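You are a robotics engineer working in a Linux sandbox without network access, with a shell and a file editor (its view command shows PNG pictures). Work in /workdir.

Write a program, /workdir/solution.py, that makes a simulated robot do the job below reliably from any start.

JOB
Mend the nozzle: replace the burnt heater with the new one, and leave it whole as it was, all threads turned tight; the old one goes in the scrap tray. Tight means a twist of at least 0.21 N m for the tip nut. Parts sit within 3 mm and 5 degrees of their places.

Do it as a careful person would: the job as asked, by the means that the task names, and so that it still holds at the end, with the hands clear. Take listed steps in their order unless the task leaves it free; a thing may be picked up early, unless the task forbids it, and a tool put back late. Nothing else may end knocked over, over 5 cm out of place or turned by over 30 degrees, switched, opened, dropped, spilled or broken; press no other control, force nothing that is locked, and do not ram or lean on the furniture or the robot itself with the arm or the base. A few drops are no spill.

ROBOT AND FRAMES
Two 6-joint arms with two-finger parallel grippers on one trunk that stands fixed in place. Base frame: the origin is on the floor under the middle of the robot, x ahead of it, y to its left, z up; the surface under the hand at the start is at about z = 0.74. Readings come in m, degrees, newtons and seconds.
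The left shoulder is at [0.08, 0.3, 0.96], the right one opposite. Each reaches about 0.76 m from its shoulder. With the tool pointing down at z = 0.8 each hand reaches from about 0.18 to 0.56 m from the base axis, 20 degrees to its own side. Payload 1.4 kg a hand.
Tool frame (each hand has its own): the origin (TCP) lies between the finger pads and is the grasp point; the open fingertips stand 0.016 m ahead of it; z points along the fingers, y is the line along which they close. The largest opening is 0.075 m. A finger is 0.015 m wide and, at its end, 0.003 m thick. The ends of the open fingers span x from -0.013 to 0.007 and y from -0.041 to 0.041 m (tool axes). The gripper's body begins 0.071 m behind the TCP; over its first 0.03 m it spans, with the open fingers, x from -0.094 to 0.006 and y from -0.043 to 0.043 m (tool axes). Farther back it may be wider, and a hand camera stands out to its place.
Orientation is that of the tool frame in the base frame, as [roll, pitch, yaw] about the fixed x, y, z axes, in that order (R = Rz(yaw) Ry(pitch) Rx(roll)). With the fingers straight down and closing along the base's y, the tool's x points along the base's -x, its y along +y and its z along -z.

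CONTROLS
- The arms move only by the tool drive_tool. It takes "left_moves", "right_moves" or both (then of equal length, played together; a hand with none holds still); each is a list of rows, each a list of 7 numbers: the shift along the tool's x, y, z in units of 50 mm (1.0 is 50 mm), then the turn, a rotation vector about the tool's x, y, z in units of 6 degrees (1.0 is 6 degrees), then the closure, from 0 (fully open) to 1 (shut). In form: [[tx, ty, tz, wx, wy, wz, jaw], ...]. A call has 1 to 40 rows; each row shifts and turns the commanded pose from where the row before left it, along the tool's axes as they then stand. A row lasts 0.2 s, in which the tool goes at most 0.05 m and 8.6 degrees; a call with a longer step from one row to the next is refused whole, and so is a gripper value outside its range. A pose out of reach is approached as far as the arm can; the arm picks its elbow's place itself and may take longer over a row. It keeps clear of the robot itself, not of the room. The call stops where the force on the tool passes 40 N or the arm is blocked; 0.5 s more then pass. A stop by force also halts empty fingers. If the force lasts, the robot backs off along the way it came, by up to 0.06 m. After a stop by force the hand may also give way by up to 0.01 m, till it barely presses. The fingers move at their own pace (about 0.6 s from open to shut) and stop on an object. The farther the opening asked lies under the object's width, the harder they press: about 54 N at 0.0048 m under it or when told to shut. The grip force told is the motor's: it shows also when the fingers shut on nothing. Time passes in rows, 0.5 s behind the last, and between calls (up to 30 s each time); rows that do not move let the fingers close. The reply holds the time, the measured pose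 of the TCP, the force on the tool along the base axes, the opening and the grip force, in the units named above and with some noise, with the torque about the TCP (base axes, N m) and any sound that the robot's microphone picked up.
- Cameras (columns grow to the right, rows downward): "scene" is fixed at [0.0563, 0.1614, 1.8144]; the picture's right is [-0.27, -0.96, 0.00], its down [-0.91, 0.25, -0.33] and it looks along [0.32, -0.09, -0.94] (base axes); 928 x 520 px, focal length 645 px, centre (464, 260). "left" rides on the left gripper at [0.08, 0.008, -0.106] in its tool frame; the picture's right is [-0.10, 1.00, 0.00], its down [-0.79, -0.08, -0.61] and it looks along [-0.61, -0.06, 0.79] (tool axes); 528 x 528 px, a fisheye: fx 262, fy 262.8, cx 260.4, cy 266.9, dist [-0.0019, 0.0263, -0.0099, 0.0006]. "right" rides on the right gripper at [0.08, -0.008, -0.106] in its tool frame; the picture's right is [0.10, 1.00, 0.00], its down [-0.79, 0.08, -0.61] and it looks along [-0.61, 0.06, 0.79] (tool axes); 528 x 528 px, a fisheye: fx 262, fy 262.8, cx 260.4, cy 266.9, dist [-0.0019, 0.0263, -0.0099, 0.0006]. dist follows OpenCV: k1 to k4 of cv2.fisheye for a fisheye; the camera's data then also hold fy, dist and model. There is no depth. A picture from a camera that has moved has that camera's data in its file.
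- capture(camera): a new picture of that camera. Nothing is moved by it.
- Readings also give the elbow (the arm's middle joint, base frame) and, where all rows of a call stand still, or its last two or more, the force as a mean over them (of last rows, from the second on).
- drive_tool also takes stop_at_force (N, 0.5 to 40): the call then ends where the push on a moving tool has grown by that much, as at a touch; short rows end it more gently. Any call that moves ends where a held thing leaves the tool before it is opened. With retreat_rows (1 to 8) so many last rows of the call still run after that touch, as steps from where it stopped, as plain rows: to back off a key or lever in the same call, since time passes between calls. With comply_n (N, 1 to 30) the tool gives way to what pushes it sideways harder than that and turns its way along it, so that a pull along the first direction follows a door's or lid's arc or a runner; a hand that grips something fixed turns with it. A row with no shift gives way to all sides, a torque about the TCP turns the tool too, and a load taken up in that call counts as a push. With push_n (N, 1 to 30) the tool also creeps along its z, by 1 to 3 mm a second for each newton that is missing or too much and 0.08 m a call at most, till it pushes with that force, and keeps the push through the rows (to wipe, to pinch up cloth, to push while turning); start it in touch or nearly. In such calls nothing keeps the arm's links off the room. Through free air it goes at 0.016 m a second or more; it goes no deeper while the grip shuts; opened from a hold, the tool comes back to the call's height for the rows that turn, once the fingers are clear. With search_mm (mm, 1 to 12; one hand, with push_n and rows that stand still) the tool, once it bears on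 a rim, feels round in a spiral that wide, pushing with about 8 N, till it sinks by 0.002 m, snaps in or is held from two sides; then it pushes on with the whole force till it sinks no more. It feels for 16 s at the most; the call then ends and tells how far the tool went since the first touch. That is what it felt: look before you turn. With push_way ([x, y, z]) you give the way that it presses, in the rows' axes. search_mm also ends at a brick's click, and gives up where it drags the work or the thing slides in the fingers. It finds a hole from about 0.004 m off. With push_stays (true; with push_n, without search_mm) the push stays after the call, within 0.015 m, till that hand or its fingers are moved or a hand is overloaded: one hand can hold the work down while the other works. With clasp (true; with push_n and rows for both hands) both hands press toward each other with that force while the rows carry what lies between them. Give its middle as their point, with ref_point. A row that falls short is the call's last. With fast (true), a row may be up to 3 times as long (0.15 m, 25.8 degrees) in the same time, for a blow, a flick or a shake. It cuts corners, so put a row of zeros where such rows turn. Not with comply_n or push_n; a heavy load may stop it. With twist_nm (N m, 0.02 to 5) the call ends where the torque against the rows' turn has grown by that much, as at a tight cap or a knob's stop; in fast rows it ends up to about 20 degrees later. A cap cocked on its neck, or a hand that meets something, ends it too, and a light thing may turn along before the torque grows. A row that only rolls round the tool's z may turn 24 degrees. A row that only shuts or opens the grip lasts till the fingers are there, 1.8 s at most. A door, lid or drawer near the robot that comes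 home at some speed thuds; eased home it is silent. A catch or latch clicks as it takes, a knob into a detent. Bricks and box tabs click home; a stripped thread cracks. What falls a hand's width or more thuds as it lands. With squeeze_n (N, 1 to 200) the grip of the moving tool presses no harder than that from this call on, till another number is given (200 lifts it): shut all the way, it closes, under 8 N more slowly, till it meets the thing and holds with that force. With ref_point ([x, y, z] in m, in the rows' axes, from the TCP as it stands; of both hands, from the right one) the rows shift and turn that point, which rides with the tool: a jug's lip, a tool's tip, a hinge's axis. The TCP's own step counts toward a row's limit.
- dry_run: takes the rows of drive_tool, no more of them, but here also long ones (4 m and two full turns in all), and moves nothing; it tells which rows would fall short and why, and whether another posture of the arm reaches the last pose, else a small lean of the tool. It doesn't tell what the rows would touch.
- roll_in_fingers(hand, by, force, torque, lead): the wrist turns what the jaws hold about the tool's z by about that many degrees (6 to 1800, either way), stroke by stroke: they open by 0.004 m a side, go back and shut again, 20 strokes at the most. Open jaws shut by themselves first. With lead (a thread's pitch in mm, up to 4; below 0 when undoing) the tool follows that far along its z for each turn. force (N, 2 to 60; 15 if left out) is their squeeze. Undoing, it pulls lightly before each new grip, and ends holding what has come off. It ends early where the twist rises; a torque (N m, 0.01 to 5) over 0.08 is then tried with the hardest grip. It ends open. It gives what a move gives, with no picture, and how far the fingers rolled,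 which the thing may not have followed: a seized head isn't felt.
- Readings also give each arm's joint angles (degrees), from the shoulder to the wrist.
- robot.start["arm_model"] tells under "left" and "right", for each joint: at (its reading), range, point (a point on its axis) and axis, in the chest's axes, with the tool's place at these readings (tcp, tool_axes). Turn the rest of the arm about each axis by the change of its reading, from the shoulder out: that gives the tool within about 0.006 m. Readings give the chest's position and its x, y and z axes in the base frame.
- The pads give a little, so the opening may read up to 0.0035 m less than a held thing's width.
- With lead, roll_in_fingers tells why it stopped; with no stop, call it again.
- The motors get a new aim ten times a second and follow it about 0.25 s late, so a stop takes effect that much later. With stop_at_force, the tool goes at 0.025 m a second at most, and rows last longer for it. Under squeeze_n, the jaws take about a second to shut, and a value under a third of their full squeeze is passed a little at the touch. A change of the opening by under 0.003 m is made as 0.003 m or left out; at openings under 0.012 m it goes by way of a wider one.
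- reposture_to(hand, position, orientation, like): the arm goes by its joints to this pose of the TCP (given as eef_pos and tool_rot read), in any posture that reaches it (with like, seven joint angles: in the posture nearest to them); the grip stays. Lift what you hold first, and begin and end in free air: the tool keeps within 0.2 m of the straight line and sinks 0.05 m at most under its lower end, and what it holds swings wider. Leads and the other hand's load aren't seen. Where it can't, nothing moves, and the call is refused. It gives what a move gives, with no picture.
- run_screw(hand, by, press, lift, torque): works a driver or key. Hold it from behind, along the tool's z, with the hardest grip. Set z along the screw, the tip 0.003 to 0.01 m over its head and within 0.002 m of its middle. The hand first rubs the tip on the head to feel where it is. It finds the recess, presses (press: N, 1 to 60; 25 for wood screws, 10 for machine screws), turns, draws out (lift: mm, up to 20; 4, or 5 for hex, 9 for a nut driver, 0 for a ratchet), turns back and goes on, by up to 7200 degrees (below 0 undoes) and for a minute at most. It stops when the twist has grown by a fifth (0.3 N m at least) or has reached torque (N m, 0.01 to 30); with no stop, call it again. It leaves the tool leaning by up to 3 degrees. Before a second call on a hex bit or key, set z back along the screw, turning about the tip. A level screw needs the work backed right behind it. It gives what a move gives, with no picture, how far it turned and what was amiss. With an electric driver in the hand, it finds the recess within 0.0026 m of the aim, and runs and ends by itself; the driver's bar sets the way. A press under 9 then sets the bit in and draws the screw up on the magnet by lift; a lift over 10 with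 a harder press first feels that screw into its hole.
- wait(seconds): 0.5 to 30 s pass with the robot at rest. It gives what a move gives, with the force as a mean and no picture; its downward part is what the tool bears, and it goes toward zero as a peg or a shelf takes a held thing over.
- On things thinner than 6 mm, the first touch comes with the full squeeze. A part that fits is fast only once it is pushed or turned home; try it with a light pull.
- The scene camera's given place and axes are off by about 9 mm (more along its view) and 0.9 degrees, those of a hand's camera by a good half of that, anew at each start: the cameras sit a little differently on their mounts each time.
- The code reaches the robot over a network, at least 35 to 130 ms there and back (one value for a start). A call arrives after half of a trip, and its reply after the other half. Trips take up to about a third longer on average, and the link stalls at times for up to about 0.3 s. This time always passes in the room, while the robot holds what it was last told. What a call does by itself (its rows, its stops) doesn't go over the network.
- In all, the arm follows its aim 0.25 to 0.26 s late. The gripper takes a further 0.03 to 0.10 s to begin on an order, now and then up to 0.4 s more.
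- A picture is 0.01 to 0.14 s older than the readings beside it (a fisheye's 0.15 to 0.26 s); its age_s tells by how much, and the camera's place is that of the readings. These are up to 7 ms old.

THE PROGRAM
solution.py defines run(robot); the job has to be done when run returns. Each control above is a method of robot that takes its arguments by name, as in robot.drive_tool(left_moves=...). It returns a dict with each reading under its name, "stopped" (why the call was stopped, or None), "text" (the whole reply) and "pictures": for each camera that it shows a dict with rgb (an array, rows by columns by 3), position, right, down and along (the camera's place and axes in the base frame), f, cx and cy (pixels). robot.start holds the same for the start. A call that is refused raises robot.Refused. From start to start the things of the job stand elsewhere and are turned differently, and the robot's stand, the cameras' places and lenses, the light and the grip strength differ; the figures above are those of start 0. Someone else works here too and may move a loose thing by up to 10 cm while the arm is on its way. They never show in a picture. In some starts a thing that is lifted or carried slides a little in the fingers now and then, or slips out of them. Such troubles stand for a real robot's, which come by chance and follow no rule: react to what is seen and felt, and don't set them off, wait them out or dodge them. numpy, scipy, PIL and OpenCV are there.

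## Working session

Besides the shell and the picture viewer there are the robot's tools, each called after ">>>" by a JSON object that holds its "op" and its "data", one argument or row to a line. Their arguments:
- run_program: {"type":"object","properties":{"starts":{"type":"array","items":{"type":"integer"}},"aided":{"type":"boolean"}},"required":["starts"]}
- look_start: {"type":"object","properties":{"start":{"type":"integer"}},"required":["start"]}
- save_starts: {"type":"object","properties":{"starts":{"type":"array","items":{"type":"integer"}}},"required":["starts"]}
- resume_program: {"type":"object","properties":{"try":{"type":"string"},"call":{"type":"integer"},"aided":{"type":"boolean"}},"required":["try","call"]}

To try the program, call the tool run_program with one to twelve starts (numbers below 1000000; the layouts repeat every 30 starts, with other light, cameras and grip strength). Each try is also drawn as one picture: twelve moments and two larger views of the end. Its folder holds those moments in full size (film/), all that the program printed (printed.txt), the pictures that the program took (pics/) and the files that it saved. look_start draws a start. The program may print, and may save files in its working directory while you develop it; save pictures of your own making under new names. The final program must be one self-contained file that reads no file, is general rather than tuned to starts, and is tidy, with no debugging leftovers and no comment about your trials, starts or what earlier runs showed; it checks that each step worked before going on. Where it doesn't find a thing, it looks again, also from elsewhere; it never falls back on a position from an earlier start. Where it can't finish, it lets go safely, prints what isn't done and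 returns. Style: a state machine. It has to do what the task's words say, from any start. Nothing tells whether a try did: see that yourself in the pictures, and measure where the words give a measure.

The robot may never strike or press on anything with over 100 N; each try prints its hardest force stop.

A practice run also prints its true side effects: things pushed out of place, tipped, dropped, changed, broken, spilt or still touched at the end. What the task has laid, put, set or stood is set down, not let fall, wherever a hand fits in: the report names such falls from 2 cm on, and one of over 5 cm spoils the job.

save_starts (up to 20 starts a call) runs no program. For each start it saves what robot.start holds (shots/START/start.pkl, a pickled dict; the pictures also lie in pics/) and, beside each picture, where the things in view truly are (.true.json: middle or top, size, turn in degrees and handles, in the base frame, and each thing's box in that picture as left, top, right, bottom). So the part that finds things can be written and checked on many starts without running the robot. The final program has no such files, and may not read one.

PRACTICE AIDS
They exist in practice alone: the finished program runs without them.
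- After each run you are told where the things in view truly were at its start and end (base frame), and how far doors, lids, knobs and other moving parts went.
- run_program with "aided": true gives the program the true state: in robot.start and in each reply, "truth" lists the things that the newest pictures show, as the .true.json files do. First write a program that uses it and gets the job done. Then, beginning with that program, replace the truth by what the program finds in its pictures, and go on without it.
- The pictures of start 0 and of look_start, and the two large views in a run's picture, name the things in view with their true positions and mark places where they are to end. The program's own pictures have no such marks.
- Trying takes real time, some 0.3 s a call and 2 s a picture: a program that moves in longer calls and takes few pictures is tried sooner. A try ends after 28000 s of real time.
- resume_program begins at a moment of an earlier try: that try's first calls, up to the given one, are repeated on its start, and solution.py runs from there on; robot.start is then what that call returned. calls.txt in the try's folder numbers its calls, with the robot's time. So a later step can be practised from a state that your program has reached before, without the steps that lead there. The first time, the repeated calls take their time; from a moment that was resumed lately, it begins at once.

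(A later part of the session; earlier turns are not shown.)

>>> {"op": "run_program", "data": {
  "starts": [0,26,27,28,3,7],
  "aided": true
}}

```text
start 0: the program ran to its end; ended at 2253 s after 811 calls; force stops 0; side effects: hn shield was dropped, not set down; hn burnt was dropped, not set down; hn heater was dropped, not set down; picture: runs/033_start0/film.png
truly, at the start (base frame, m): new heater middle [0.28, -0.023, 0.768], turned -23.0 degrees; shield tube middle [0.48, 0.1, 0.823], turned -90.0 degrees; insulating ring middle [0.48, 0.1, 0.853], turned -90.0 degrees; tip nut middle [0.48, 0.1, 0.865], turned -90.0 degrees; tip cap middle [0.48, 0.1, 0.881], turned -90.0 degrees; burnt heater middle [0.48, 0.1, 0.817], turned -90.0 degrees; scrap top [0.5, -0.18, 0.744], turned -90.0 degrees; scrap tray middle [0.5, -0.18, 0.754], turned -90.0 degrees; core middle [0.249, 0.08, 0.764], turned -78.0 degrees; leaflet middle [0.758, 0.129, 0.873], turned -99.0 degrees
truly, at the end (base frame, m): new heater middle [0.48, 0.1, 0.818], turned 116.0 degrees; shield tube middle [0.225, 0.193, 0.759], turned -93.0 degrees; insulating ring middle [0.494, 0.264, 0.745], turned -68.0 degrees; tip nut middle [0.411, 0.298, 0.746], turned -32.0 degrees; tip cap middle [0.425, 0.23, 0.748], turned -75.0 degrees; burnt heater middle [0.499, -0.181, 0.771], turned -26.0 degrees; scrap top [0.5, -0.18, 0.744], turned -90.0 degrees; scrap tray middle [0.5, -0.18, 0.754], turned -90.0 degrees; core middle [0.249, 0.08, 0.764], turned -78.0 degrees
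Trouble: (test drop) the tip cap has left the fingers.
Trouble: (test drop) the shield tube has left the fingers.
Trouble: (test drop) the burnt heater has left the fingers.
Trouble: (test drop) the new heater has left the fingers.
Trouble: the shield tube isn't where it was.
Trouble: the shield tube isn't where it was.
Trouble: the shield tube isn't where it was.
Trouble: the shield tube isn't where it was.
Trouble: the shield tube isn't where it was.
Trouble: the shield tube isn't where it was.
Not done: the shield tube isn't fitted; the insulating ring isn't fitted; the tip nut isn't fitted; the tip cap isn't fitted; the tip nut isn't tightened.
end wind_up clock 2253.3 calls 811

start 26: the program ran to its end; ended at 640 s after 440 calls; force stops 0; side effects: none; picture: runs/033_start26/film.png
truly, at the start (base frame, m): new heater middle [0.334, 0.174, 0.768], turned -122.0 degrees; shield tube middle [0.48, 0.2, 0.823], turned -90.0 degrees; insulating ring middle [0.48, 0.2, 0.853], turned -90.0 degrees; tip nut middle [0.48, 0.2, 0.865], turned -90.0 degrees; tip cap middle [0.48, 0.2, 0.881], turned -90.0 degrees; burnt heater middle [0.48, 0.2, 0.817], turned -90.0 degrees; scrap top [0.481, -0.011, 0.744], turned 97.0 degrees; core middle [0.249, 0.18, 0.764], turned -78.0 degrees; scrap tray middle [0.481, -0.011, 0.754], turned 97.0 degrees; leaflet middle [0.749, 0.073, 0.873], turned -98.0 degrees
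truly, at the end (base frame, m): new heater middle [0.334, 0.174, 0.768], turned -122.0 degrees; shield tube middle [0.436, 0.419, 0.765], turned -58.0 degrees; insulating ring middle [0.379, 0.324, 0.745], turned -68.0 degrees; tip nut middle [0.38, 0.475, 0.755], turned -95.0 degrees; tip cap middle [0.436, 0.342, 0.748], turned -69.0 degrees; burnt heater middle [0.298, 0.012, 0.754], turned 31.0 degrees; scrap top [0.483, -0.029, 0.744], turned 103.0 degrees; core middle [0.249, 0.18, 0.764], turned -78.0 degrees
Trouble: (test drop) the tip cap has left the fingers.
Trouble: (test drop) the tip nut has left the fingers.
Trouble: (test drop) the insulating ring has left the fingers.
Trouble: (test drop) the burnt heater has left the fingers.
Trouble: no place for the burnt heater stays bare.
Trouble: no place for the burnt heater stays bare.
Trouble: no place for the burnt heater stays bare.
Trouble: no place for the burnt heater stays bare.
Trouble: no place for the burnt heater stays bare.
Trouble: no place for the burnt heater stays bare.
Not done: the new heater isn't fitted; the shield tube isn't fitted; the insulating ring isn't fitted; the tip nut isn't fitted; the tip cap isn't fitted; the tip nut isn't tightened; the burnt heater isn't in the scrap tray.
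end park clock 639.8 calls 440

start 27: the program ran to its end; ended at 673 s after 494 calls; force stops 0; side effects: none; picture: runs/033_start27/film.png
truly, at the start (base frame, m): new heater middle [0.325, -0.081, 0.768], turned 21.0 degrees; shield tube middle [0.48, 0.05, 0.823], turned -90.0 degrees; insulating ring middle [0.48, 0.05, 0.853], turned -90.0 degrees; tip nut middle [0.48, 0.05, 0.865], turned -90.0 degrees; tip cap middle [0.48, 0.05, 0.881], turned -90.0 degrees; burnt heater middle [0.48, 0.05, 0.817], turned -90.0 degrees; scrap top [0.546, -0.096, 0.744], turned 112.0 degrees; scrap tray middle [0.546, -0.096, 0.754], turned 112.0 degrees; core middle [0.249, 0.03, 0.764], turned -78.0 degrees; leaflet middle [0.789, 0.102, 0.873], turned -75.0 degrees
truly, at the end (base frame, m): new heater middle [0.32, -0.086, 0.768], turned 22.0 degrees; shield tube middle [0.426, 0.267, 0.765], turned -64.0 degrees; insulating ring middle [0.377, 0.192, 0.745], turned -79.0 degrees; tip nut middle [0.476, 0.11, 0.767], turned 118.0 degrees; tip cap middle [0.456, 0.199, 0.749], turned 80.0 degrees; burnt heater middle [0.32, 0.004, 0.754], turned -141.0 degrees; scrap top [0.564, -0.133, 0.744], turned 127.0 degrees; scrap tray middle [0.564, -0.133, 0.754], turned 127.0 degrees; core middle [0.249, 0.03, 0.764], turned -78.0 degrees
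Trouble: (test drop) the tip cap has left the fingers.
Trouble: (test drop) the tip nut has left the fingers.
Trouble: (test drop) the burnt heater has left the fingers.
Trouble: the burnt heater came to rest 25 mm off the surface.
Trouble: the left hand was stopped: stopped in row 4 (left hand): the arm was blocked; the commanded pose is now the measured one.
Trouble: the burnt heater came to rest 27 mm off the surface.
Trouble: the burnt heater came to rest 25 mm off the surface.
Trouble: the burnt heater came to rest 23 mm off the surface.
Trouble: the burnt heater came to rest 27 mm off the surface.
Trouble: the burnt heater came to rest 28 mm off the surface.
Trouble: the burnt heater came to rest 25 mm off the surface.
Trouble: the left hand was stopped: stopped in row 4 (left hand): the arm was blocked; the commanded pose is now the measured one.
Trouble: the burnt heater came to rest 23 mm off the surface.
Trouble: the left hand was stopped: stopped in row 4 (left hand): the arm was blocked; the commanded pose is now the measured one.
Trouble: the left hand was stopped: stopped in row 4 (left hand): the arm was blocked; the commanded pose is now the measured one.
Trouble: the burnt heater came to rest 29 mm off the surface.
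Trouble: the left hand was stopped: stopped in row 4 (left hand): the arm was blocked; the commanded pose is now the measured one.
Trouble: the burnt heater came to rest 28 mm off the surface.
Trouble: the left hand was stopped: stopped in row 4 (left hand): the arm was blocked (forearm on something outside); the commanded pose is now the measured one.
Trouble: the left hand was stopped: stopped in row 4 (left hand): the arm was blocked; the commanded pose is now the measured one.
Not done: the new heater isn't fitted; the shield tube isn't fitted; the insulating ring isn't fitted; the tip nut isn't fitted; the tip cap isn't fitted; the tip nut isn't tightened; the burnt heater isn't in the scrap tray.
end park clock 673.0 calls 494

start 28: the program ran to its end; ended at 633 s after 377 calls; force stops 0; side effects: hn burnt was dropped, not set down; picture: runs/033_start28/film.png
truly, at the start (base frame, m): new heater middle [0.426, 0.052, 0.768], turned 158.0 degrees; shield tube middle [0.48, 0.15, 0.823], turned -90.0 degrees; insulating ring middle [0.48, 0.15, 0.853], turned -90.0 degrees; tip nut middle [0.48, 0.15, 0.865], turned -90.0 degrees; tip cap middle [0.48, 0.15, 0.881], turned -90.0 degrees; burnt heater middle [0.48, 0.15, 0.817], turned -90.0 degrees; scrap top [0.565, -0.006, 0.744], turned 89.0 degrees; core middle [0.249, 0.13, 0.764], turned -78.0 degrees; scrap tray middle [0.565, -0.006, 0.754], turned 89.0 degrees; leaflet middle [0.787, 0.144, 0.873], turned -74.0 degrees
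truly, at the end (base frame, m): new heater middle [0.426, 0.052, 0.768], turned 158.0 degrees; shield tube middle [0.482, 0.33, 0.765], turned -68.0 degrees; insulating ring middle [0.386, 0.357, 0.745], turned -59.0 degrees; tip nut middle [0.355, 0.262, 0.746], turned -34.0 degrees; tip cap middle [0.421, 0.295, 0.748], turned -71.0 degrees; burnt heater middle [0.531, 0.043, 0.774], turned -62.0 degrees; scrap top [0.564, -0.005, 0.744], turned 90.0 degrees; core middle [0.249, 0.13, 0.764], turned -78.0 degrees
Trouble: the burnt heater has left the fingers.
Trouble: (test drop) the burnt heater has left the fingers.
The burnt heater is nowhere to be seen.
Not done: the new heater isn't fitted; the shield tube isn't fitted; the insulating ring isn't fitted; the tip nut isn't fitted; the tip cap isn't fitted; the tip nut isn't tightened; the burnt heater isn't in the scrap tray.
end wind_up clock 632.7 calls 377

start 3: the program ran to its end; ended at 1719 s after 901 calls; force stops 0; side effects: hn burnt was dropped, not set down; hn shield was dropped, not set down; hn heater was dropped, not set down; picture: runs/033_start3/film.png
truly, at the start (base frame, m): new heater middle [0.646, -0.066, 0.768], turned 50.0 degrees; shield tube middle [0.48, 0.1, 0.823], turned -90.0 degrees; insulating ring middle [0.48, 0.1, 0.853], turned -90.0 degrees; tip nut middle [0.48, 0.1, 0.865], turned -90.0 degrees; tip cap middle [0.48, 0.1, 0.881], turned -90.0 degrees; burnt heater middle [0.48, 0.1, 0.817], turned -90.0 degrees; scrap top [0.5, -0.18, 0.744], turned -90.0 degrees; scrap tray middle [0.5, -0.18, 0.754], turned -90.0 degrees; leaflet middle [0.675, 0.215, 0.873], turned -93.0 degrees; core middle [0.249, 0.08, 0.764], turned -78.0 degrees
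truly, at the end (base frame, m): new heater middle [0.48, 0.1, 0.817], turned 14.0 degrees; shield tube middle [0.48, 0.1, 0.823], turned 85.0 degrees; insulating ring middle [0.185, 0.157, 0.745], turned -107.0 degrees; tip nut middle [0.476, 0.378, 0.746], turned 126.0 degrees; burnt heater middle [0.502, -0.179, 0.771], turned 48.0 degrees; scrap top [0.5, -0.18, 0.744], turned -90.0 degrees; scrap tray middle [0.5, -0.18, 0.754], turned -90.0 degrees; leaflet middle [0.675, 0.215, 0.873], turned -93.0 degrees; core middle [0.249, 0.08, 0.764], turned -78.0 degrees
Trouble: (test drop) the tip cap has left the fingers.
Trouble: (test drop) the tip nut has left the fingers.
Trouble: the shield tube has left the fingers.
Trouble: (test drop) the burnt heater has left the fingers.
Trouble: (test drop) the new heater has left the fingers.
Trouble: the shield tube has left the fingers.
Trouble: the insulating ring isn't where it was.
Trouble: no hand can get at the insulating ring.
Trouble: no hand can get at the insulating ring.
Trouble: no hand can get at the insulating ring.
Trouble: no hand can get at the insulating ring.
Trouble: no hand can get at the insulating ring.
The insulating ring is nowhere to be seen.
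Not done: the insulating ring isn't fitted; the tip nut isn't fitted; the tip cap isn't fitted; the tip nut isn't tightened.
end wind_up clock 1719.3 calls 901

start 7: the program ran to its end; ended at 1404 s after 1023 calls; force stops 0; side effects: none; picture: runs/033_start7/film.png
truly, at the start (base frame, m): new heater middle [0.574, -0.01, 0.768], turned 83.0 degrees; shield tube middle [0.48, 0.05, 0.823], turned -90.0 degrees; insulating ring middle [0.48, 0.05, 0.853], turned -90.0 degrees; tip nut middle [0.48, 0.05, 0.865], turned -90.0 degrees; tip cap middle [0.48, 0.05, 0.881], turned -90.0 degrees; burnt heater middle [0.48, 0.05, 0.817], turned -90.0 degrees; scrap top [0.456, -0.197, 0.744], turned 146.0 degrees; scrap tray middle [0.456, -0.197, 0.754], turned 146.0 degrees; core middle [0.249, 0.03, 0.764], turned -78.0 degrees
truly, at the end (base frame, m): new heater middle [0.48, 0.05, 0.817], turned -38.0 degrees; shield tube middle [0.48, 0.05, 0.823], turned -3.0 degrees; insulating ring middle [0.48, 0.05, 0.853], turned -92.0 degrees; tip nut middle [0.48, 0.05, 0.865], turned -145.0 degrees; tip cap middle [0.48, 0.05, 0.881], turned 56.0 degrees; burnt heater middle [0.448, -0.173, 0.771], turned -110.0 degrees; scrap top [0.456, -0.197, 0.744], turned 146.0 degrees; scrap tray middle [0.456, -0.197, 0.754], turned 146.0 degrees
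Trouble: (test drop) the tip nut has left the fingers.
Trouble: (test drop) the shield tube has left the fingers.
Trouble: (test drop) the new heater has left the fingers.
The nozzle is mended.
end wind_up clock 1403.7 calls 1023
```

```bash
cd /workdir/dev; ls; wc -l *.py | tail -30; cat mk.sh; cat show.sh; cat x_t.py
```

```text
a_geom.py
b_vision.py
b_vision0.py
ba0.py
ba1.pkl
ba1.py
ba2.py
ba3.py
ba4.py
ba5.py
ba6.py
bak
c_arm0.py
c_parts.py
c_things.py
d_arm.py
e1.py
e10.py
e2.py
e3.py
e4.py
e5.py
e6.py
e7.py
e8.py
e9.py
e_room.py
f_job.py
fing.pkl
fing.py
fing2.pkl
fing2.py
fit0.py
kin0.py
lib.py
lib0.py
mk.sh
old
show.sh
sumr.py
t1.py
t10.py
t11.py
t12.py
t13.py
t14.py
t15.py
t16.py
t17.py
t2.py
t3.py
t4.py
t5.py
t6.py
t7.py
t8.py
t9.py
v1.py
v2.py
v3.py
v4.py
view.py
vis0.py
x_dev.py
x_t.py
    30 kin0.py
    89 lib.py
    56 lib0.py
     9 sumr.py
    19 t1.py
    15 t10.py
    17 t11.py
    30 t12.py
    13 t13.py
    13 t14.py
    12 t15.py
    30 t16.py
    14 t17.py
    15 t2.py
    46 t3.py
    16 t4.py
    10 t5.py
    11 t6.py
    10 t7.py
    15 t8.py
    14 t9.py
     9 v1.py
    19 v2.py
    14 v3.py
    16 v4.py
    26 view.py
    46 vis0.py
   113 x_dev.py
    12 x_t.py
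  3490 total
cd /workdir/dev; cat a_geom.py b_vision.py c_things.py c_parts.py d_arm.py e_room.py f_job.py "$@" > ../solution.py; python3 -m py_compile ../solution.py && date
grep -v "n=[0-9]* .*gap=....\s*$\|'fast'\|twist_nm" /workdir/runs/$1/dev.txt | grep -v "spot.*False\|look#.*\]$" | sed 's/ cpu=.*//; s/trim=\[[^]]*\]//; s/lag=\[[^]]*\]//; s/   */ /g' | cut -c1-${2:-190}
import random
def FIRST(job, name):
    rnd = random.Random(int(job.arms[0].read[0, 3] * 1e5))
    names = ['tip cap', 'tip nut', 'insulating ring', 'shield tube', 'burnt heater', 'new heater']
    for n in names:
        states = ['park', 'scrap'] if n == 'burnt heater' else ['put_on'] if n == 'new heater' else ['park', 'put_on']
        if rnd.random() < 0.7:
            st = rnd.choice(states); f = rnd.uniform(0.15, 0.95)
            if n == 'burnt heater': DROPS[('park', n)] = DROPS[('scrap', n)] = [f]
            else: DROPS[(st, n)] = [f]
    say('drops', DROPS)
    return job.survey
```

```bash
cd /workdir/dev; cat f_job.py
```

```text
# ---------------------------------------------------------------------------
# The job, as a state machine: each state returns the next one
# ---------------------------------------------------------------------------
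ORDER = [NEW_HEATER, TUBE, RING, NUT, CAP]
TILTS = (20, 25, 30, 35)
STEEP_TILT = 42
SQUEEZE = 40
OVER_POST = POST_TOP + 0.022
OVER_TABLE = 0.065
THREAD_PITCH = 1.5 * MM
THREAD_END = NUT.seat + 9.5 * MM
LAST_TURNS = THREAD_END - 3.5 * MM
NUT_TORQUE = 0.48
MOST_TROUBLES = 20
MOST_REPEATS = 5
MOST_STATES = 240


class Job:
    def __init__(self, robot):
        self.refused = robot.Refused
        self.arms = [Arm(robot, "left"), Arm(robot, "right")]
        self.room = Room()
        self.fixture = None
        self.tray = None
        self.stack = [OLD_HEATER, TUBE, RING, NUT, CAP]
        self.seated = True
        self.tight = False
        self.loose = {}
        self.misses = []
        self.part = None

    def run(self, state):
        troubles = Counter()
        for _ in range(MOST_STATES):
            try:
                state = state()
            except (Trouble, self.refused) as trouble:
                print(f"Trouble: {trouble}.")
                troubles[str(trouble)] += 1
                state = self.recover
            if state is None or troubles.total() > MOST_TROUBLES or max(troubles.values(), default=0) > MOST_REPEATS:
                break
        self.wind_up()

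    def wind_up(self):
        """Set down what the hand still holds, take it out of the way, and say what isn't done."""
        arm = self.arm
        for step in (self.free_hand, self.park, self.put_down_anyhow):
            with contextlib.suppress(Trouble, self.refused):
                if arm.hold or step == self.free_hand:
                    step()
        with contextlib.suppress(Trouble, self.refused):
            self.stow(arm)
        undone = [f"the {part.name} isn't fitted" for part in ORDER if part not in self.stack]
        undone += [] if self.seated else [f"the {self.stack[-1].name} isn't on its seat"]
        undone += [] if self.tight else ["the tip nut isn't tightened"]
        undone += [] if self.scrapped else ["the burnt heater isn't in the scrap tray"]
        print(f"Not done: {'; '.join(undone)}." if undone else "The nozzle is mended.")

    # -- What is known ------------------------------------------------------
    @property
    def post(self):
        return self.fixture[:3, 3]

    @property
    def worker(self):
        return self.arms[0]

    @property
    def scrapped(self):
        where = self.loose.get(OLD_HEATER)
        if where is None or self.tray is None:
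            return False
        return over(self.tray, 0.055, 0.04, OLD_HEATER.middle(where))

    def lay(self, part, where):
        self.loose[part] = where
        self.room.put(part, apply(where, part.hull))

    def forget(self, part):
        self.loose.pop(part, None)
        self.room.solids.pop(part, None)

    def give_up_sighting(self, part, reason):
        """The part isn't to be had where it was seen: it has to be looked for anew."""
        self.misses.append((part, part.middle(self.loose[part])))
        self.forget(part)
        raise Trouble(reason)

    def doubt(self, part, point):
        """What is taken off a sighting of the part for each time that it turned out not to be there."""
        return 0.12 * sum(missed is part and length((place - point)[:2]) < 0.025 for missed, place in self.misses)

    def post_site(self, level):
        return Site(self.post + level * UP, OVER_POST - level, ("post",))

    def table_site(self, part, point):
        foot = self.room.floor_under(point)
        return Site(foot, OVER_TABLE, (part, "plate") if foot[2] > TABLE_Z + TRAY_FLOOR else (part,))

    def tray_sites(self, arm):
        """The tray's middle, and the place in it that is nearest to the arm."""
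        nearest = np.clip(apply(inverse(self.tray), arm.base), [-0.025, -0.012, 0], [0.025, 0.012, 0])
        return [self.table_site(OLD_HEATER, apply(self.tray, spot)) for spot in (np.zeros(3), nearest)]

    # -- Looking ------------------------------------------------------------
    def look(self):
        """Take a picture, and learn from it how the part sits in the hand and where the hand is."""
        arm = self.arm
        picture = arm.photo()
        if arm.hold:
            where, arm.hold.shown = find_in_hand(picture, arm.hold.part, arm.load, arm.pose)
            if arm.hold.shown > 0.55 and not arm.hold.askew:
                arm.hold.inhand = inverse(arm.pose) @ where
            picture = picture.covered([apply(inverse(arm.mount) @ arm.hold.inhand, arm.hold.part.hull)])
        nozzle = STACK if CAP in self.stack else BARE_TIP
        for reaches in ((5, 3, 2, 2), (20, 12, 8, 5, 3, 2, 2)):
            seen, marks = fit_hand(picture, arm.pose, arm.mount, self.fixture, nozzle, reaches)
            picture.sighted = marks >= 150
            if picture.sighted:
                arm.calibration.learn(arm.q, arm.play, seen, 0.45 if arm.hold else 0.9)
                picture.pose = arm.pose @ arm.mount
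                break
        self.room.see(picture)
        return picture

    def vantages(self, target):
        """Take the hand to places from which its camera sees the table round a target."""
        arm = self.arm
        radial, distance = arm.heading_to(target), length((target - arm.base)[:2])
        for back, swivel in ((0.06, 0), (0.02, 50), (0.02, -45), (0.13, 0)):
            point = arm.base + np.clip(distance - back, 0.3, 0.48) * direction(radial)
            tool = hand_at([*point[:2], TABLE_Z + 0.21], radial + swivel, 22)
            if arm.joints_for(tool) is not None and self.room.clearances(tool, hand_balls(arm.gap)).min() > 0.02:
                self.room.travel(arm, tool)
                yield

    def register(self, target):
        """Find the fixture with an arm that hasn't seen it yet; the first sight of it fixes its place."""
        arm = self.arm
        for _ in self.vantages(target):
            picture = arm.photo()
            guess, score = find_plate(picture)
            if score < 0.2:
                continue
            seen, marks = fit_hand(picture, arm.pose, arm.mount, guess, STACK, (16, 10, 6, 4, 3, 2, 2))
            if marks < 90:
                continue
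            if self.fixture is None:
                self.fixture = nudged(seen, difference(arm.pose, seen) * [1, 1, 0, 0, 0, 1]) @ inverse(seen) @ guess
            if guess[:3, 0] @ self.fixture[:3, 0] < 0:
                guess = guess @ pose(rotation=turn([0, 0, 180]))
            arm.calibration.learn(arm.q, arm.play, self.fixture @ inverse(guess) @ seen)
            return True
        return False

    def stow(self, arm):
        side = math.copysign(1, arm.base[1])
        self.room.travel(arm, hand_at([0.33, side * 0.42, TABLE_Z + 0.215], side * 24, 10))

    def use(self, arm):
        """Hand the space over the table to one arm."""
        if arm is not self.arm:
            self.stow(self.arm)
            self.arm = arm
        if self.fixture is not None and not arm.calibration.sightings and not self.register(self.post):
            raise Trouble(f"the {arm.side} camera doesn't find the fixture")

    def spot(self, picture, part, around, radius, fallen=False, least=0.28, wary=False):
        """Whether the picture shows a loose part near a point; if so its place is noted."""
        for score, where in search_part(picture, part, around, radius, fallen, self.room):
            if score > least + wary * self.doubt(part, part.middle(where)):
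                self.lay(part, where)
                return True
        return False

    def spot_tray(self, picture):
        tray, score = find_tray(picture)
        if score > 0.35:
            self.tray = tray
            self.room.put_tray(tray)
        return score > 0.35

    def on_post(self, part, lowest, highest, least=0.3):
        """Look at the post: the part's pose on it between two levels, or None."""
        score, where = find_on_post(self.look(), part, self.post, lowest, highest)
        return where if score > least else None

    def nut_place(self, level, corners, slack=4 * MM):
        """The nut's level and the heading of its corners, corrected by a look if it shows."""
        where = self.on_post(NUT, max(level - slack, NUT.seat - 2 * MM), level + slack)
        return (level, corners) if where is None else (where[2, 3] - TABLE_Z, bearing(where[:3, 0]))

    # -- Handling -----------------------------------------------------------
    def grip(self, hold, squeeze=SQUEEZE):
        """Shut the jaws; whether they stop at the width of a planned hold."""
        self.arm.relax()
        self.arm.set_gap(0.0, squeeze_n=squeeze)
        return hold.widths[0] - 4 * MM < self.arm.gap < hold.widths[1] + 3 * MM

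    def lower(self, foot, heading, step):
        """Lower the held part toward foot until it meets something; how far above foot it then is."""
        arm = self.arm
        aim = height = arm.level + TABLE_Z - foot[2]
        while aim > -0.014 and height - aim < 6 * MM:
            aim -= step
            arm.move(arm.hold.tool(foot + aim * UP, heading), step=step)
            height = arm.level + TABLE_Z - foot[2]
        return height

    def let_go(self, rise):
        arm = self.arm
        arm.relax()
        hold, arm.hold = arm.hold, None
        arm.set_gap(hold.opening)
        arm.move(raised(arm.pose, rise))

    def set_down(self, site, heading):
        """Set the held part down at a site, and see how it rests there."""
        arm, hold = self.arm, self.arm.hold
        arm.move(hold.tool(site.foot + 9 * MM * UP, heading))
        height = self.lower(site.foot, heading, 3 * MM)
        if abs(height) > 0.012:
            raise Trouble(f"the {hold.part.name} came to rest {height / MM:.0f} mm off the surface")
        self.let_go(site.rise)
        picture = self.look()
        if hold.lean or hold.askew or not self.spot(picture, hold.part, site.foot, 0.025):
            if not self.spot(picture, hold.part, site.foot, 0.075, fallen=True):
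                raise Trouble(f"the {hold.part.name} doesn't show where it was set down")

    def free_hand(self):
        """Lift the hand straight up, open unless it holds a loose part; whether it was at the post."""
        arm = self.arm
        if arm.hold and arm.hold.part in self.stack:
            arm.hold = None
        arm.relax()
        if not arm.hold and arm.jaw == 1:
            arm.set_gap(open_gap(max(arm.gap, 0.03)))
        at_post = self.fixture is not None and length((arm.pose[:3, 3] - self.post)[:2]) < 0.04
        below = arm.pose[2, 3] - TABLE_Z - arm.level if arm.hold else 0.01
        q = self.room.lifted(arm, arm.q, arm.pose, below + (OVER_POST if at_post else OVER_TABLE))
        arm.move(arm.calibration.forward(q, arm.play), step=0.01)
        return at_post

    def put_down_anyhow(self):
        """Lay the held part on the nearest bare spot, with the hand at its usual tilt."""
        arm, hold = self.arm, self.arm.hold
        hold.lean = hold.tilt - TILTS[0]
        spots = sorted(self.room.free_spots(), key=lambda spot: length(spot - arm.pose[:3, 3]))
        plan = self.room.first_fit(arm, hold, [self.table_site(hold.part, spot) for spot in spots[:200]])
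        site, heading = plan or (self.table_site(hold.part, hold.part.middle(arm.load)), arm.heading)
        self.room.travel(arm, hold.tool(site.foot + site.rise * UP, heading))
        self.lower(site.foot, heading, 3 * MM)
        self.let_go(site.rise)

    def stroke_range(self):
        """The hold, and the headings between which the hand can turn the nut."""
        arm, body = self.worker, hand_balls(open_gap(NUT.width))
        radial = arm.heading_to(self.post)
        for span, tilt, offset in itertools.product((120, 60), (15, 20, 25), (0, -10, 10, -20, 20, -30, 30)):
            hold = Hold.planned(NUT, tilt)
            headings = radial + offset + np.linspace(-span / 2, span / 2, 5)
            tools = [hold.tool(self.post + z * UP, heading) for heading in headings for z in (NUT.seat, OVER_POST)]
            if (all(self.room.clearances(tool, body, ("post",)).min() > 0.015 for tool in tools)
                    and all(arm.joints_for(tool, room=3) is not None for tool in tools)):
                return hold, headings[0], headings[-1]
        raise Trouble("the hand has no room to turn the nut")

    def swing(self, hold, level, heading, **options):
        """Turn the hand about the post to a heading."""
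        arm = self.arm
        start = heading + wrapped(arm.heading - heading)
        count = max(1, math.ceil(abs(heading - start) / (20 if options.get("fast") else 7.5)))
        goals = [hold.tool(self.post + level * UP, h) for h in np.linspace(start, heading, count + 1)[1:]]
        return arm.move(*goals, swing=25, **options)

    def reach_nut(self, hold, heading):
        """Bring the open jaws down round the nut; its level and the heading of its corners."""
        arm = self.arm
        if length((arm.pose[:3, 3] - self.post)[:2]) > 0.012 or arm.pose[2, 3] > TABLE_Z + POST_TOP:
            arm.set_gap(open_gap(NUT.width))
            self.room.travel(arm, hold.tool(self.post + (POST_TOP + 0.015) * UP, heading))
        level, corners = self.nut_place(THREAD_END if self.scrapped else NUT.seat, arm.heading, 0.012)
        arm.move(hold.tool(self.post + level * UP, arm.heading))
        return level, corners

    def grip_nut(self, hold, level, heading, squeeze, look):
        """Swing the open jaws to a pair of flats and shut them; the level and heading at which they hold."""
        self.swing(hold, level, heading, fast=True)
        if look:
            level, corners = self.nut_place(level, heading)
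            heading += wrapped(corners - heading, 60)
            self.arm.settle(hold.tool(self.post + level * UP, heading), 1.4)
        if not self.grip(hold, squeeze):
            self.lose_top()
        return level, heading

    def lose_top(self):
        part, self.seated = self.stack.pop(), True
        raise Trouble(f"the jaws shut to {self.arm.gap / MM:.0f} mm, not on the {part.name}")

    def comes_up(self, hold, level):
        """Near the thread's end, pull lightly at the gripped nut; if it is free, the hand holds it from then on."""
        arm, before = self.arm, self.arm.pose
        if level < LAST_TURNS:
            return False
        arm.move(hold.tool(self.post + (level + 0.014) * UP, arm.heading))
        if arm.pose[2, 3] > before[2, 3] + 4 * MM:
            arm.hold = Hold(NUT, pose(self.post + level * UP), before)
        else:
            arm.relax()
        return arm.hold is not None

    def torque_up(self, hold, level, heading, last):
        """Turn the gripped nut on in small steps, up to a heading; whether it takes the full torque."""
        arm = self.arm
        while heading > last:
            heading -= 3
< truncated lines 321-362 >
...nd))
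            takers = self.arms if shared else [arm]
            return all(self.room.first_fit(taker, Hold.planned(hold.part, 25), [site]) for taker in takers)

        for limits in ((-35, 55), (-25, 48), (-15, 42), (0, 35)):
            hold.lean = hold.tilt - np.clip(hold.tilt, *limits)
            for spot in spots[:20] + spots[20:160:4]:
                plan = self.room.first_fit(arm, hold, [self.table_site(hold.part, spot)])
                if plan and serves(*plan):
                    return plan
        raise Trouble(f"there is no bare place for the {hold.part.name}")

    # -- States -------------------------------------------------------------
    def survey(self):
        """Find the fixture, and from round it the leaflet, the tray and the new heater."""
        for arm in self.arms:
            arm.move(raised(arm.pose, max(0.0, TABLE_Z + 0.215 - arm.pose[2, 3])))
        self.stow(self.arms[1])
        for arm in self.arms:
            if self.fixture is None:
                self.use(arm)
                self.register(np.array([0.44, math.copysign(0.18, arm.base[1]), TABLE_Z]))
        if self.fixture is None:
            print("The nozzle is nowhere to be seen.")
            return None
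        self.room.put_fixture(self.fixture)
        self.arms.sort(key=lambda arm: length(self.post - arm.base))
        self.use(self.worker)
        pictures = []
        for _ in self.vantages(self.post):
            pictures.append(self.look())
            leaflet, score = find_leaflet(pictures)
            if score > 0.3:
                self.room.put("leaflet", apply(leaflet, LEAFLET))
            self.spot_tray(pictures[-1])
        for picture in pictures:
            if self.spot(picture, NEW_HEATER, self.post, 0.35, least=0.35):
                break
        return self.choose

    def choose(self):
        if "post" not in self.room.solids:
            return self.survey
        missing = [part for part in ORDER + [OLD_HEATER] if part not in self.stack and part not in self.loose]
        if missing or self.tray is None:
            self.part = missing[0] if missing else None
            return self.seek
        if OLD_HEATER in self.stack or not self.seated:
            self.part = self.stack[-1]
            return self.unscrew if self.part is NUT else self.take_off
        if self.stack[-1:] == [NUT] and not self.tight:
            self.part = NUT
            return self.tighten
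        if self.scrapped and self.stack == ORDER:
            return self.inspect
        self.part = ORDER[len(self.stack)] if self.scrapped else OLD_HEATER
        return self.pick_up

    def seek(self):
        """Look for the part, or for the tray: first under the hand, then all over the table."""
        part = self.part
        places = [(self.arm, self.arm.pose[:3, 3])]
        for arm in self.arms:
            places += [(arm, np.array([0.45, math.copysign(y, arm.base[1]), TABLE_Z])) for y in (0.1, 0.35, 0.0)]
        for arm, target in places:
            self.use(arm)
            for _ in self.vantages(target):
                picture = self.look()
                if self.spot(picture, part, target, 0.3, True, least=0.38, wary=True) if part else self.spot_tray(picture):
                    return self.choose
        if self.misses:
            self.misses.clear()
            return self.seek
        print(f"The {part.name if part else 'scrap tray'} is nowhere to be seen.")
        return None

    def take_off(self):
        """Grip the topmost part, to draw it off the post."""
        part, arm = self.part, self.worker
        self.use(arm)
        site = self.post_site(part.seat)
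        holds = [Hold.planned(part, tilt) for tilt in TILTS]
        if part is OLD_HEATER:
            holds.sort(key=lambda hold: self.room.first_fit(arm, hold, self.tray_sites(arm)) is None)
        hold = next((hold for hold in holds if self.room.first_fit(arm, hold, [site])), None)
        if hold is None:
            raise Trouble(f"the hand has no room to take off the {part.name}")
        _, heading = self.room.first_fit(arm, hold, [site])
        arm.set_gap(open_gap(part.width))
        highest = part.seat + 2 * MM if self.seated else POST_TOP
        above = max(OVER_POST + 0.01 - part.grip, highest + 0.005)
        self.room.travel(arm, hold.tool(self.post + above * UP, heading))
        where = self.on_post(part, part.seat - 2 * MM, highest)
        where = pose(site.foot if where is None or self.seated else where[:3, 3])
        arm.move(hold.tool(where[:3, 3] + 0.004 * UP, heading))
        self.look()
        arm.settle(hold.tool(where[:3, 3], heading))
        if not self.grip(hold):
            self.misses.append((part, self.post))
            self.lose_top()
        arm.hold = Hold(part, where, arm.pose)
        return self.draw_off

    def draw_off(self):
        """Lift the held part straight up until it is clear of the post."""
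        arm, part = self.arm, self.arm.hold.part
        self.seated = False
        arm.move(arm.hold.tool(self.post + OVER_POST * UP, arm.heading), step=0.008)
        if arm.level < POST_TOP + 5 * MM:
            raise Trouble(f"the {part.name} doesn't come off")
        self.stack.pop()
        self.seated = True
        self.look()
        return self.deliver

    def unscrew(self):
        """Turn the nut back stroke by stroke, until it comes up at a light pull."""
        arm = self.worker
        self.use(arm)
        hold, low, high = self.stroke_range()
        level, corners = self.reach_nut(hold, (low + high) / 2)
        self.tight = False
        for stroke in range(round(3600 / (high - low))):
            level, heading = self.grip_nut(hold, level, low + (corners - low + 8) % 60 - 8, 50, stroke % 4 == 0)
            if self.comes_up(hold, level):
                return self.draw_off
            level += THREAD_PITCH * (high - heading) / 360
            self.swing(hold, level, high, **({"twist_nm": 0.3} if level > LAST_TURNS else {}))
            if self.comes_up(hold, level):
                return self.draw_off
            corners = arm.heading
            arm.set_gap(open_gap(NUT.width))
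        raise Trouble("the tip nut doesn't come off its thread")

    def pick_up(self):
        """Take a loose part, looking at it twice on the way down."""
        part = self.part
        arm, tilt, heading, askew = self.plan_pick(part)
        if arm is not self.arm:
            self.use(arm)
            return self.pick_up
        arm.set_gap(FULL_GAP if askew else open_gap(part.width))
        fallen = not stands(self.loose[part])
        tool = grasp(part, self.loose[part], heading, tilt, askew)
        self.room.travel(arm, raised(tool, OVER_TABLE))
        for rise in (0.032, 0.0):
            picture, middle = self.look(), part.middle(self.loose[part])
            if not (self.spot(picture, part, middle, 0.025, fallen, least=0.22)
                    or self.spot(picture, part, middle, 0.125, fallen)):
                self.give_up_sighting(part, f"the {part.name} isn't where it was")
            before, tool = tool, grasp(part, self.loose[part], heading, tilt, askew)
            if length(difference(tool, before) * np.repeat([1 / 0.012, 1 / 35], 3)) > 1:
                arm.move(raised(before, OVER_TABLE))
                return self.choose
            arm.move(raised(tool, rise), step=0.012)
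        arm.settle(tool)
        hold_at = partial(AskewHold if askew else Hold, part, self.loose[part])
        if not self.grip(hold_at(tool)):
            self.give_up_sighting(part, f"the jaws shut to {arm.gap / MM:.0f} mm, not on the {part.name}")
        arm.hold = hold_at(arm.pose)
        self.forget(part)
        self.misses.clear()
        arm.move(raised(arm.pose, OVER_TABLE))
        self.look()
        return self.deliver

    def deliver(self):
        arm, hold = self.arm, self.arm.hold
        if hold.askew or not 5 < hold.tilt < STEEP_TILT - 3:
            return self.park
        if hold.part is OLD_HEATER:
            return self.scrap
        if arm is self.worker and OLD_HEATER not in self.stack:
            return self.put_on
        return self.park

    def park(self):
        """Stand the held part on bare table, as nearly upright as the hand can."""
        arm = self.arm
        for _ in range(6):
            site, heading = self.plan_parking()
            self.room.travel(arm, arm.hold.tool(site.foot + site.rise * UP, heading))
            tilt = arm.hold.tilt
            self.look()
            if self.room.is_bare(site.foot) and abs(arm.hold.tilt - tilt) < 6:
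                self.set_down(site, heading)
                return self.choose
        raise Trouble(f"no place for the {arm.hold.part.name} stays bare")

    def scrap(self):
        """Stand the burnt heater in the tray."""
        arm = self.arm
        plan = self.room.first_fit(arm, arm.hold, self.tray_sites(arm))
        if plan is None:
            return self.park
        site, heading = plan
        self.room.travel(arm, arm.hold.tool(site.foot + site.rise * UP, heading))
        tray, tilt = self.tray, arm.hold.tilt
        if not self.spot_tray(self.look()):
            self.tray = None
            raise Trouble("the scrap tray isn't where it was")
        if length((self.tray - tray)[:3, 3]) > 8 * MM or abs(arm.hold.tilt - tilt) > 6:
            return self.deliver
        self.set_down(site, heading)
        return self.choose

    def put_on(self):
        """Thread the held part onto the post and lower it to its seat, feeling round where it catches."""
        arm, hold = self.arm, self.arm.hold
        part = hold.part
        plan = self.room.first_fit(arm, hold, [self.post_site(part.seat)])
        if plan is None:
            return self.park
        heading, tilt = plan[1], hold.tilt
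        self.room.travel(arm, hold.tool(self.post + OVER_POST * UP, heading))
        self.look()
        if abs(hold.tilt - tilt) > 6:
            return self.deliver
        arm.move(hold.tool(self.post + (POST_TOP + 0.01) * UP, heading))
        arm.settle(hold.tool(self.post + (POST_TOP + 0.008) * UP, heading), 2.0)
        if not self.look().sighted or hold.shown < 0.55:
            raise Trouble(f"the post or the {part.name} in the hand doesn't show clearly")
        rest = {NUT: THREAD_END, CAP: CAP.seat + 4 * MM}.get(part, part.seat)
        level, arm.heard = part.entry + 4 * MM, ""
        for aside, way in [(0, 0)] * 2 + [(2 * MM, way) for way in (0, 180, 60, 240, 120, 300)]:
            axis = self.post + aside * direction(heading + way)
            arm.move(hold.tool(axis + level * UP, heading), step=0.006)
            arm.settle(hold.tool(axis + level * UP, heading))
            height = self.lower(axis + rest * UP, heading, 4 * MM)
            if height < 2.5 * MM:
                return {NUT: self.start_nut, CAP: self.press_cap}.get(part, self.leave_on)
            level = rest + height + 5 * MM
        raise Trouble(f"the {part.name} stops {height / MM:.0f} mm above its seat")

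    def leave_on(self):
        """Let go of the part on the post, and see that it is on its seat."""
        arm, part = self.arm, self.arm.hold.part
        self.stack.append(part)
        self.seated = False
        self.let_go(TABLE_Z + OVER_POST + 0.01 - arm.pose[2, 3])
        where = self.on_post(part, part.seat - 3 * MM, part.seat + 0.012)
        if where is not None and where[2, 3] > TABLE_Z + part.seat + 2.5 * MM:
            raise Trouble(f"the {part.name} sits {(where[2, 3] - TABLE_Z - part.seat) / MM:.0f} mm above its seat")
        self.seated = True
        return self.choose

    def start_nut(self):
        """Give the nut its first turn, pressing lightly."""
        arm = self.arm
        _, low, _ = self.stroke_range()
        self.stack.append(NUT)
        self.swing(arm.hold, arm.level - 3 * MM, low, twist_nm=0.25)
        self.let_go(0.0)
        return self.tighten

    def tighten(self):
        """Run the nut down stroke by stroke; where the twist rises, turn on in small steps until it is tight."""
        arm = self.worker
        self.use(arm)
        hold, low, high = self.stroke_range()
        level, corners = self.reach_nut(hold, (low + high) / 2)
        for stroke in range(round(3600 / (high - low))):
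            level, heading = self.grip_nut(hold, level, high - (high - corners + 8) % 60 + 8, SQUEEZE, stroke % 4 == 0)
            if stroke == 8 and level > THREAD_END - 1.5 * MM:
                break
            level = max(NUT.seat, level - THREAD_PITCH * (heading - low) / 360)
            free = level > NUT.seat + 0.8 * MM and self.swing(hold, level - 2 * MM, low, twist_nm=0.2)
            fast = not free and self.torque_up(hold, level - 1 * MM, low + wrapped(arm.heading - low), low)
            arm.relax()
            corners = arm.heading
            arm.set_gap(open_gap(NUT.width))
            if fast:
                arm.move(raised(arm.pose, POST_TOP + 0.015 - level))
                self.tight = self.nut_place(level, corners)[0] < NUT.seat + 2 * MM
                if self.tight:
                    return self.choose
                break
        self.seated = False
        raise Trouble("the tip nut doesn't run down to its seat")

    def press_cap(self):
        """Push the cap down the tip until it snaps home."""
        arm, hold = self.arm, self.arm.hold
        heading = arm.heading
        for depth in range(4, 57, 4):
            if "snap" in arm.heard or "click" in arm.heard:
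                return self.leave_on
            arm.move(hold.tool(self.post + (CAP.seat - depth * MM) * UP, heading))
        if arm.level > CAP.seat + 2 * MM:
            raise Trouble("the tip cap doesn't snap home")
        return self.leave_on

    def inspect(self):
        """A last look at the tray, in case the burnt heater has been moved."""
        self.use(self.worker)
        for _ in self.vantages(self.tray[:3, 3]):
            picture = self.look()
            if self.spot_tray(picture) and self.spot(picture, OLD_HEATER, self.tray[:3, 3], 0.15, least=0.38):
                break
        return None if self.scrapped else self.choose

    def recover(self):
        """Free the hand; a part that it still holds is set down, to be taken afresh."""
        at_post = self.free_hand()
        if self.arm.hold:
            return self.park
        lost = self.part and self.part not in self.stack and self.part not in self.loose
        return self.review if lost and at_post else self.choose

    def review(self):
        """See whether the part that got away has stayed on the post."""
        part, arm = self.part, self.arm
        self.room.travel(arm, hand_at(self.post + (OVER_POST + 0.025) * UP, arm.heading, 20))
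        if self.on_post(part, part.seat - 2 * MM, POST_TOP, 0.34 + self.doubt(part, self.post)) is not None:
            self.stack.append(part)
            self.seated = False
        return self.choose


def run(robot):
    job = Job(robot)
    job.run(job.survey)
```

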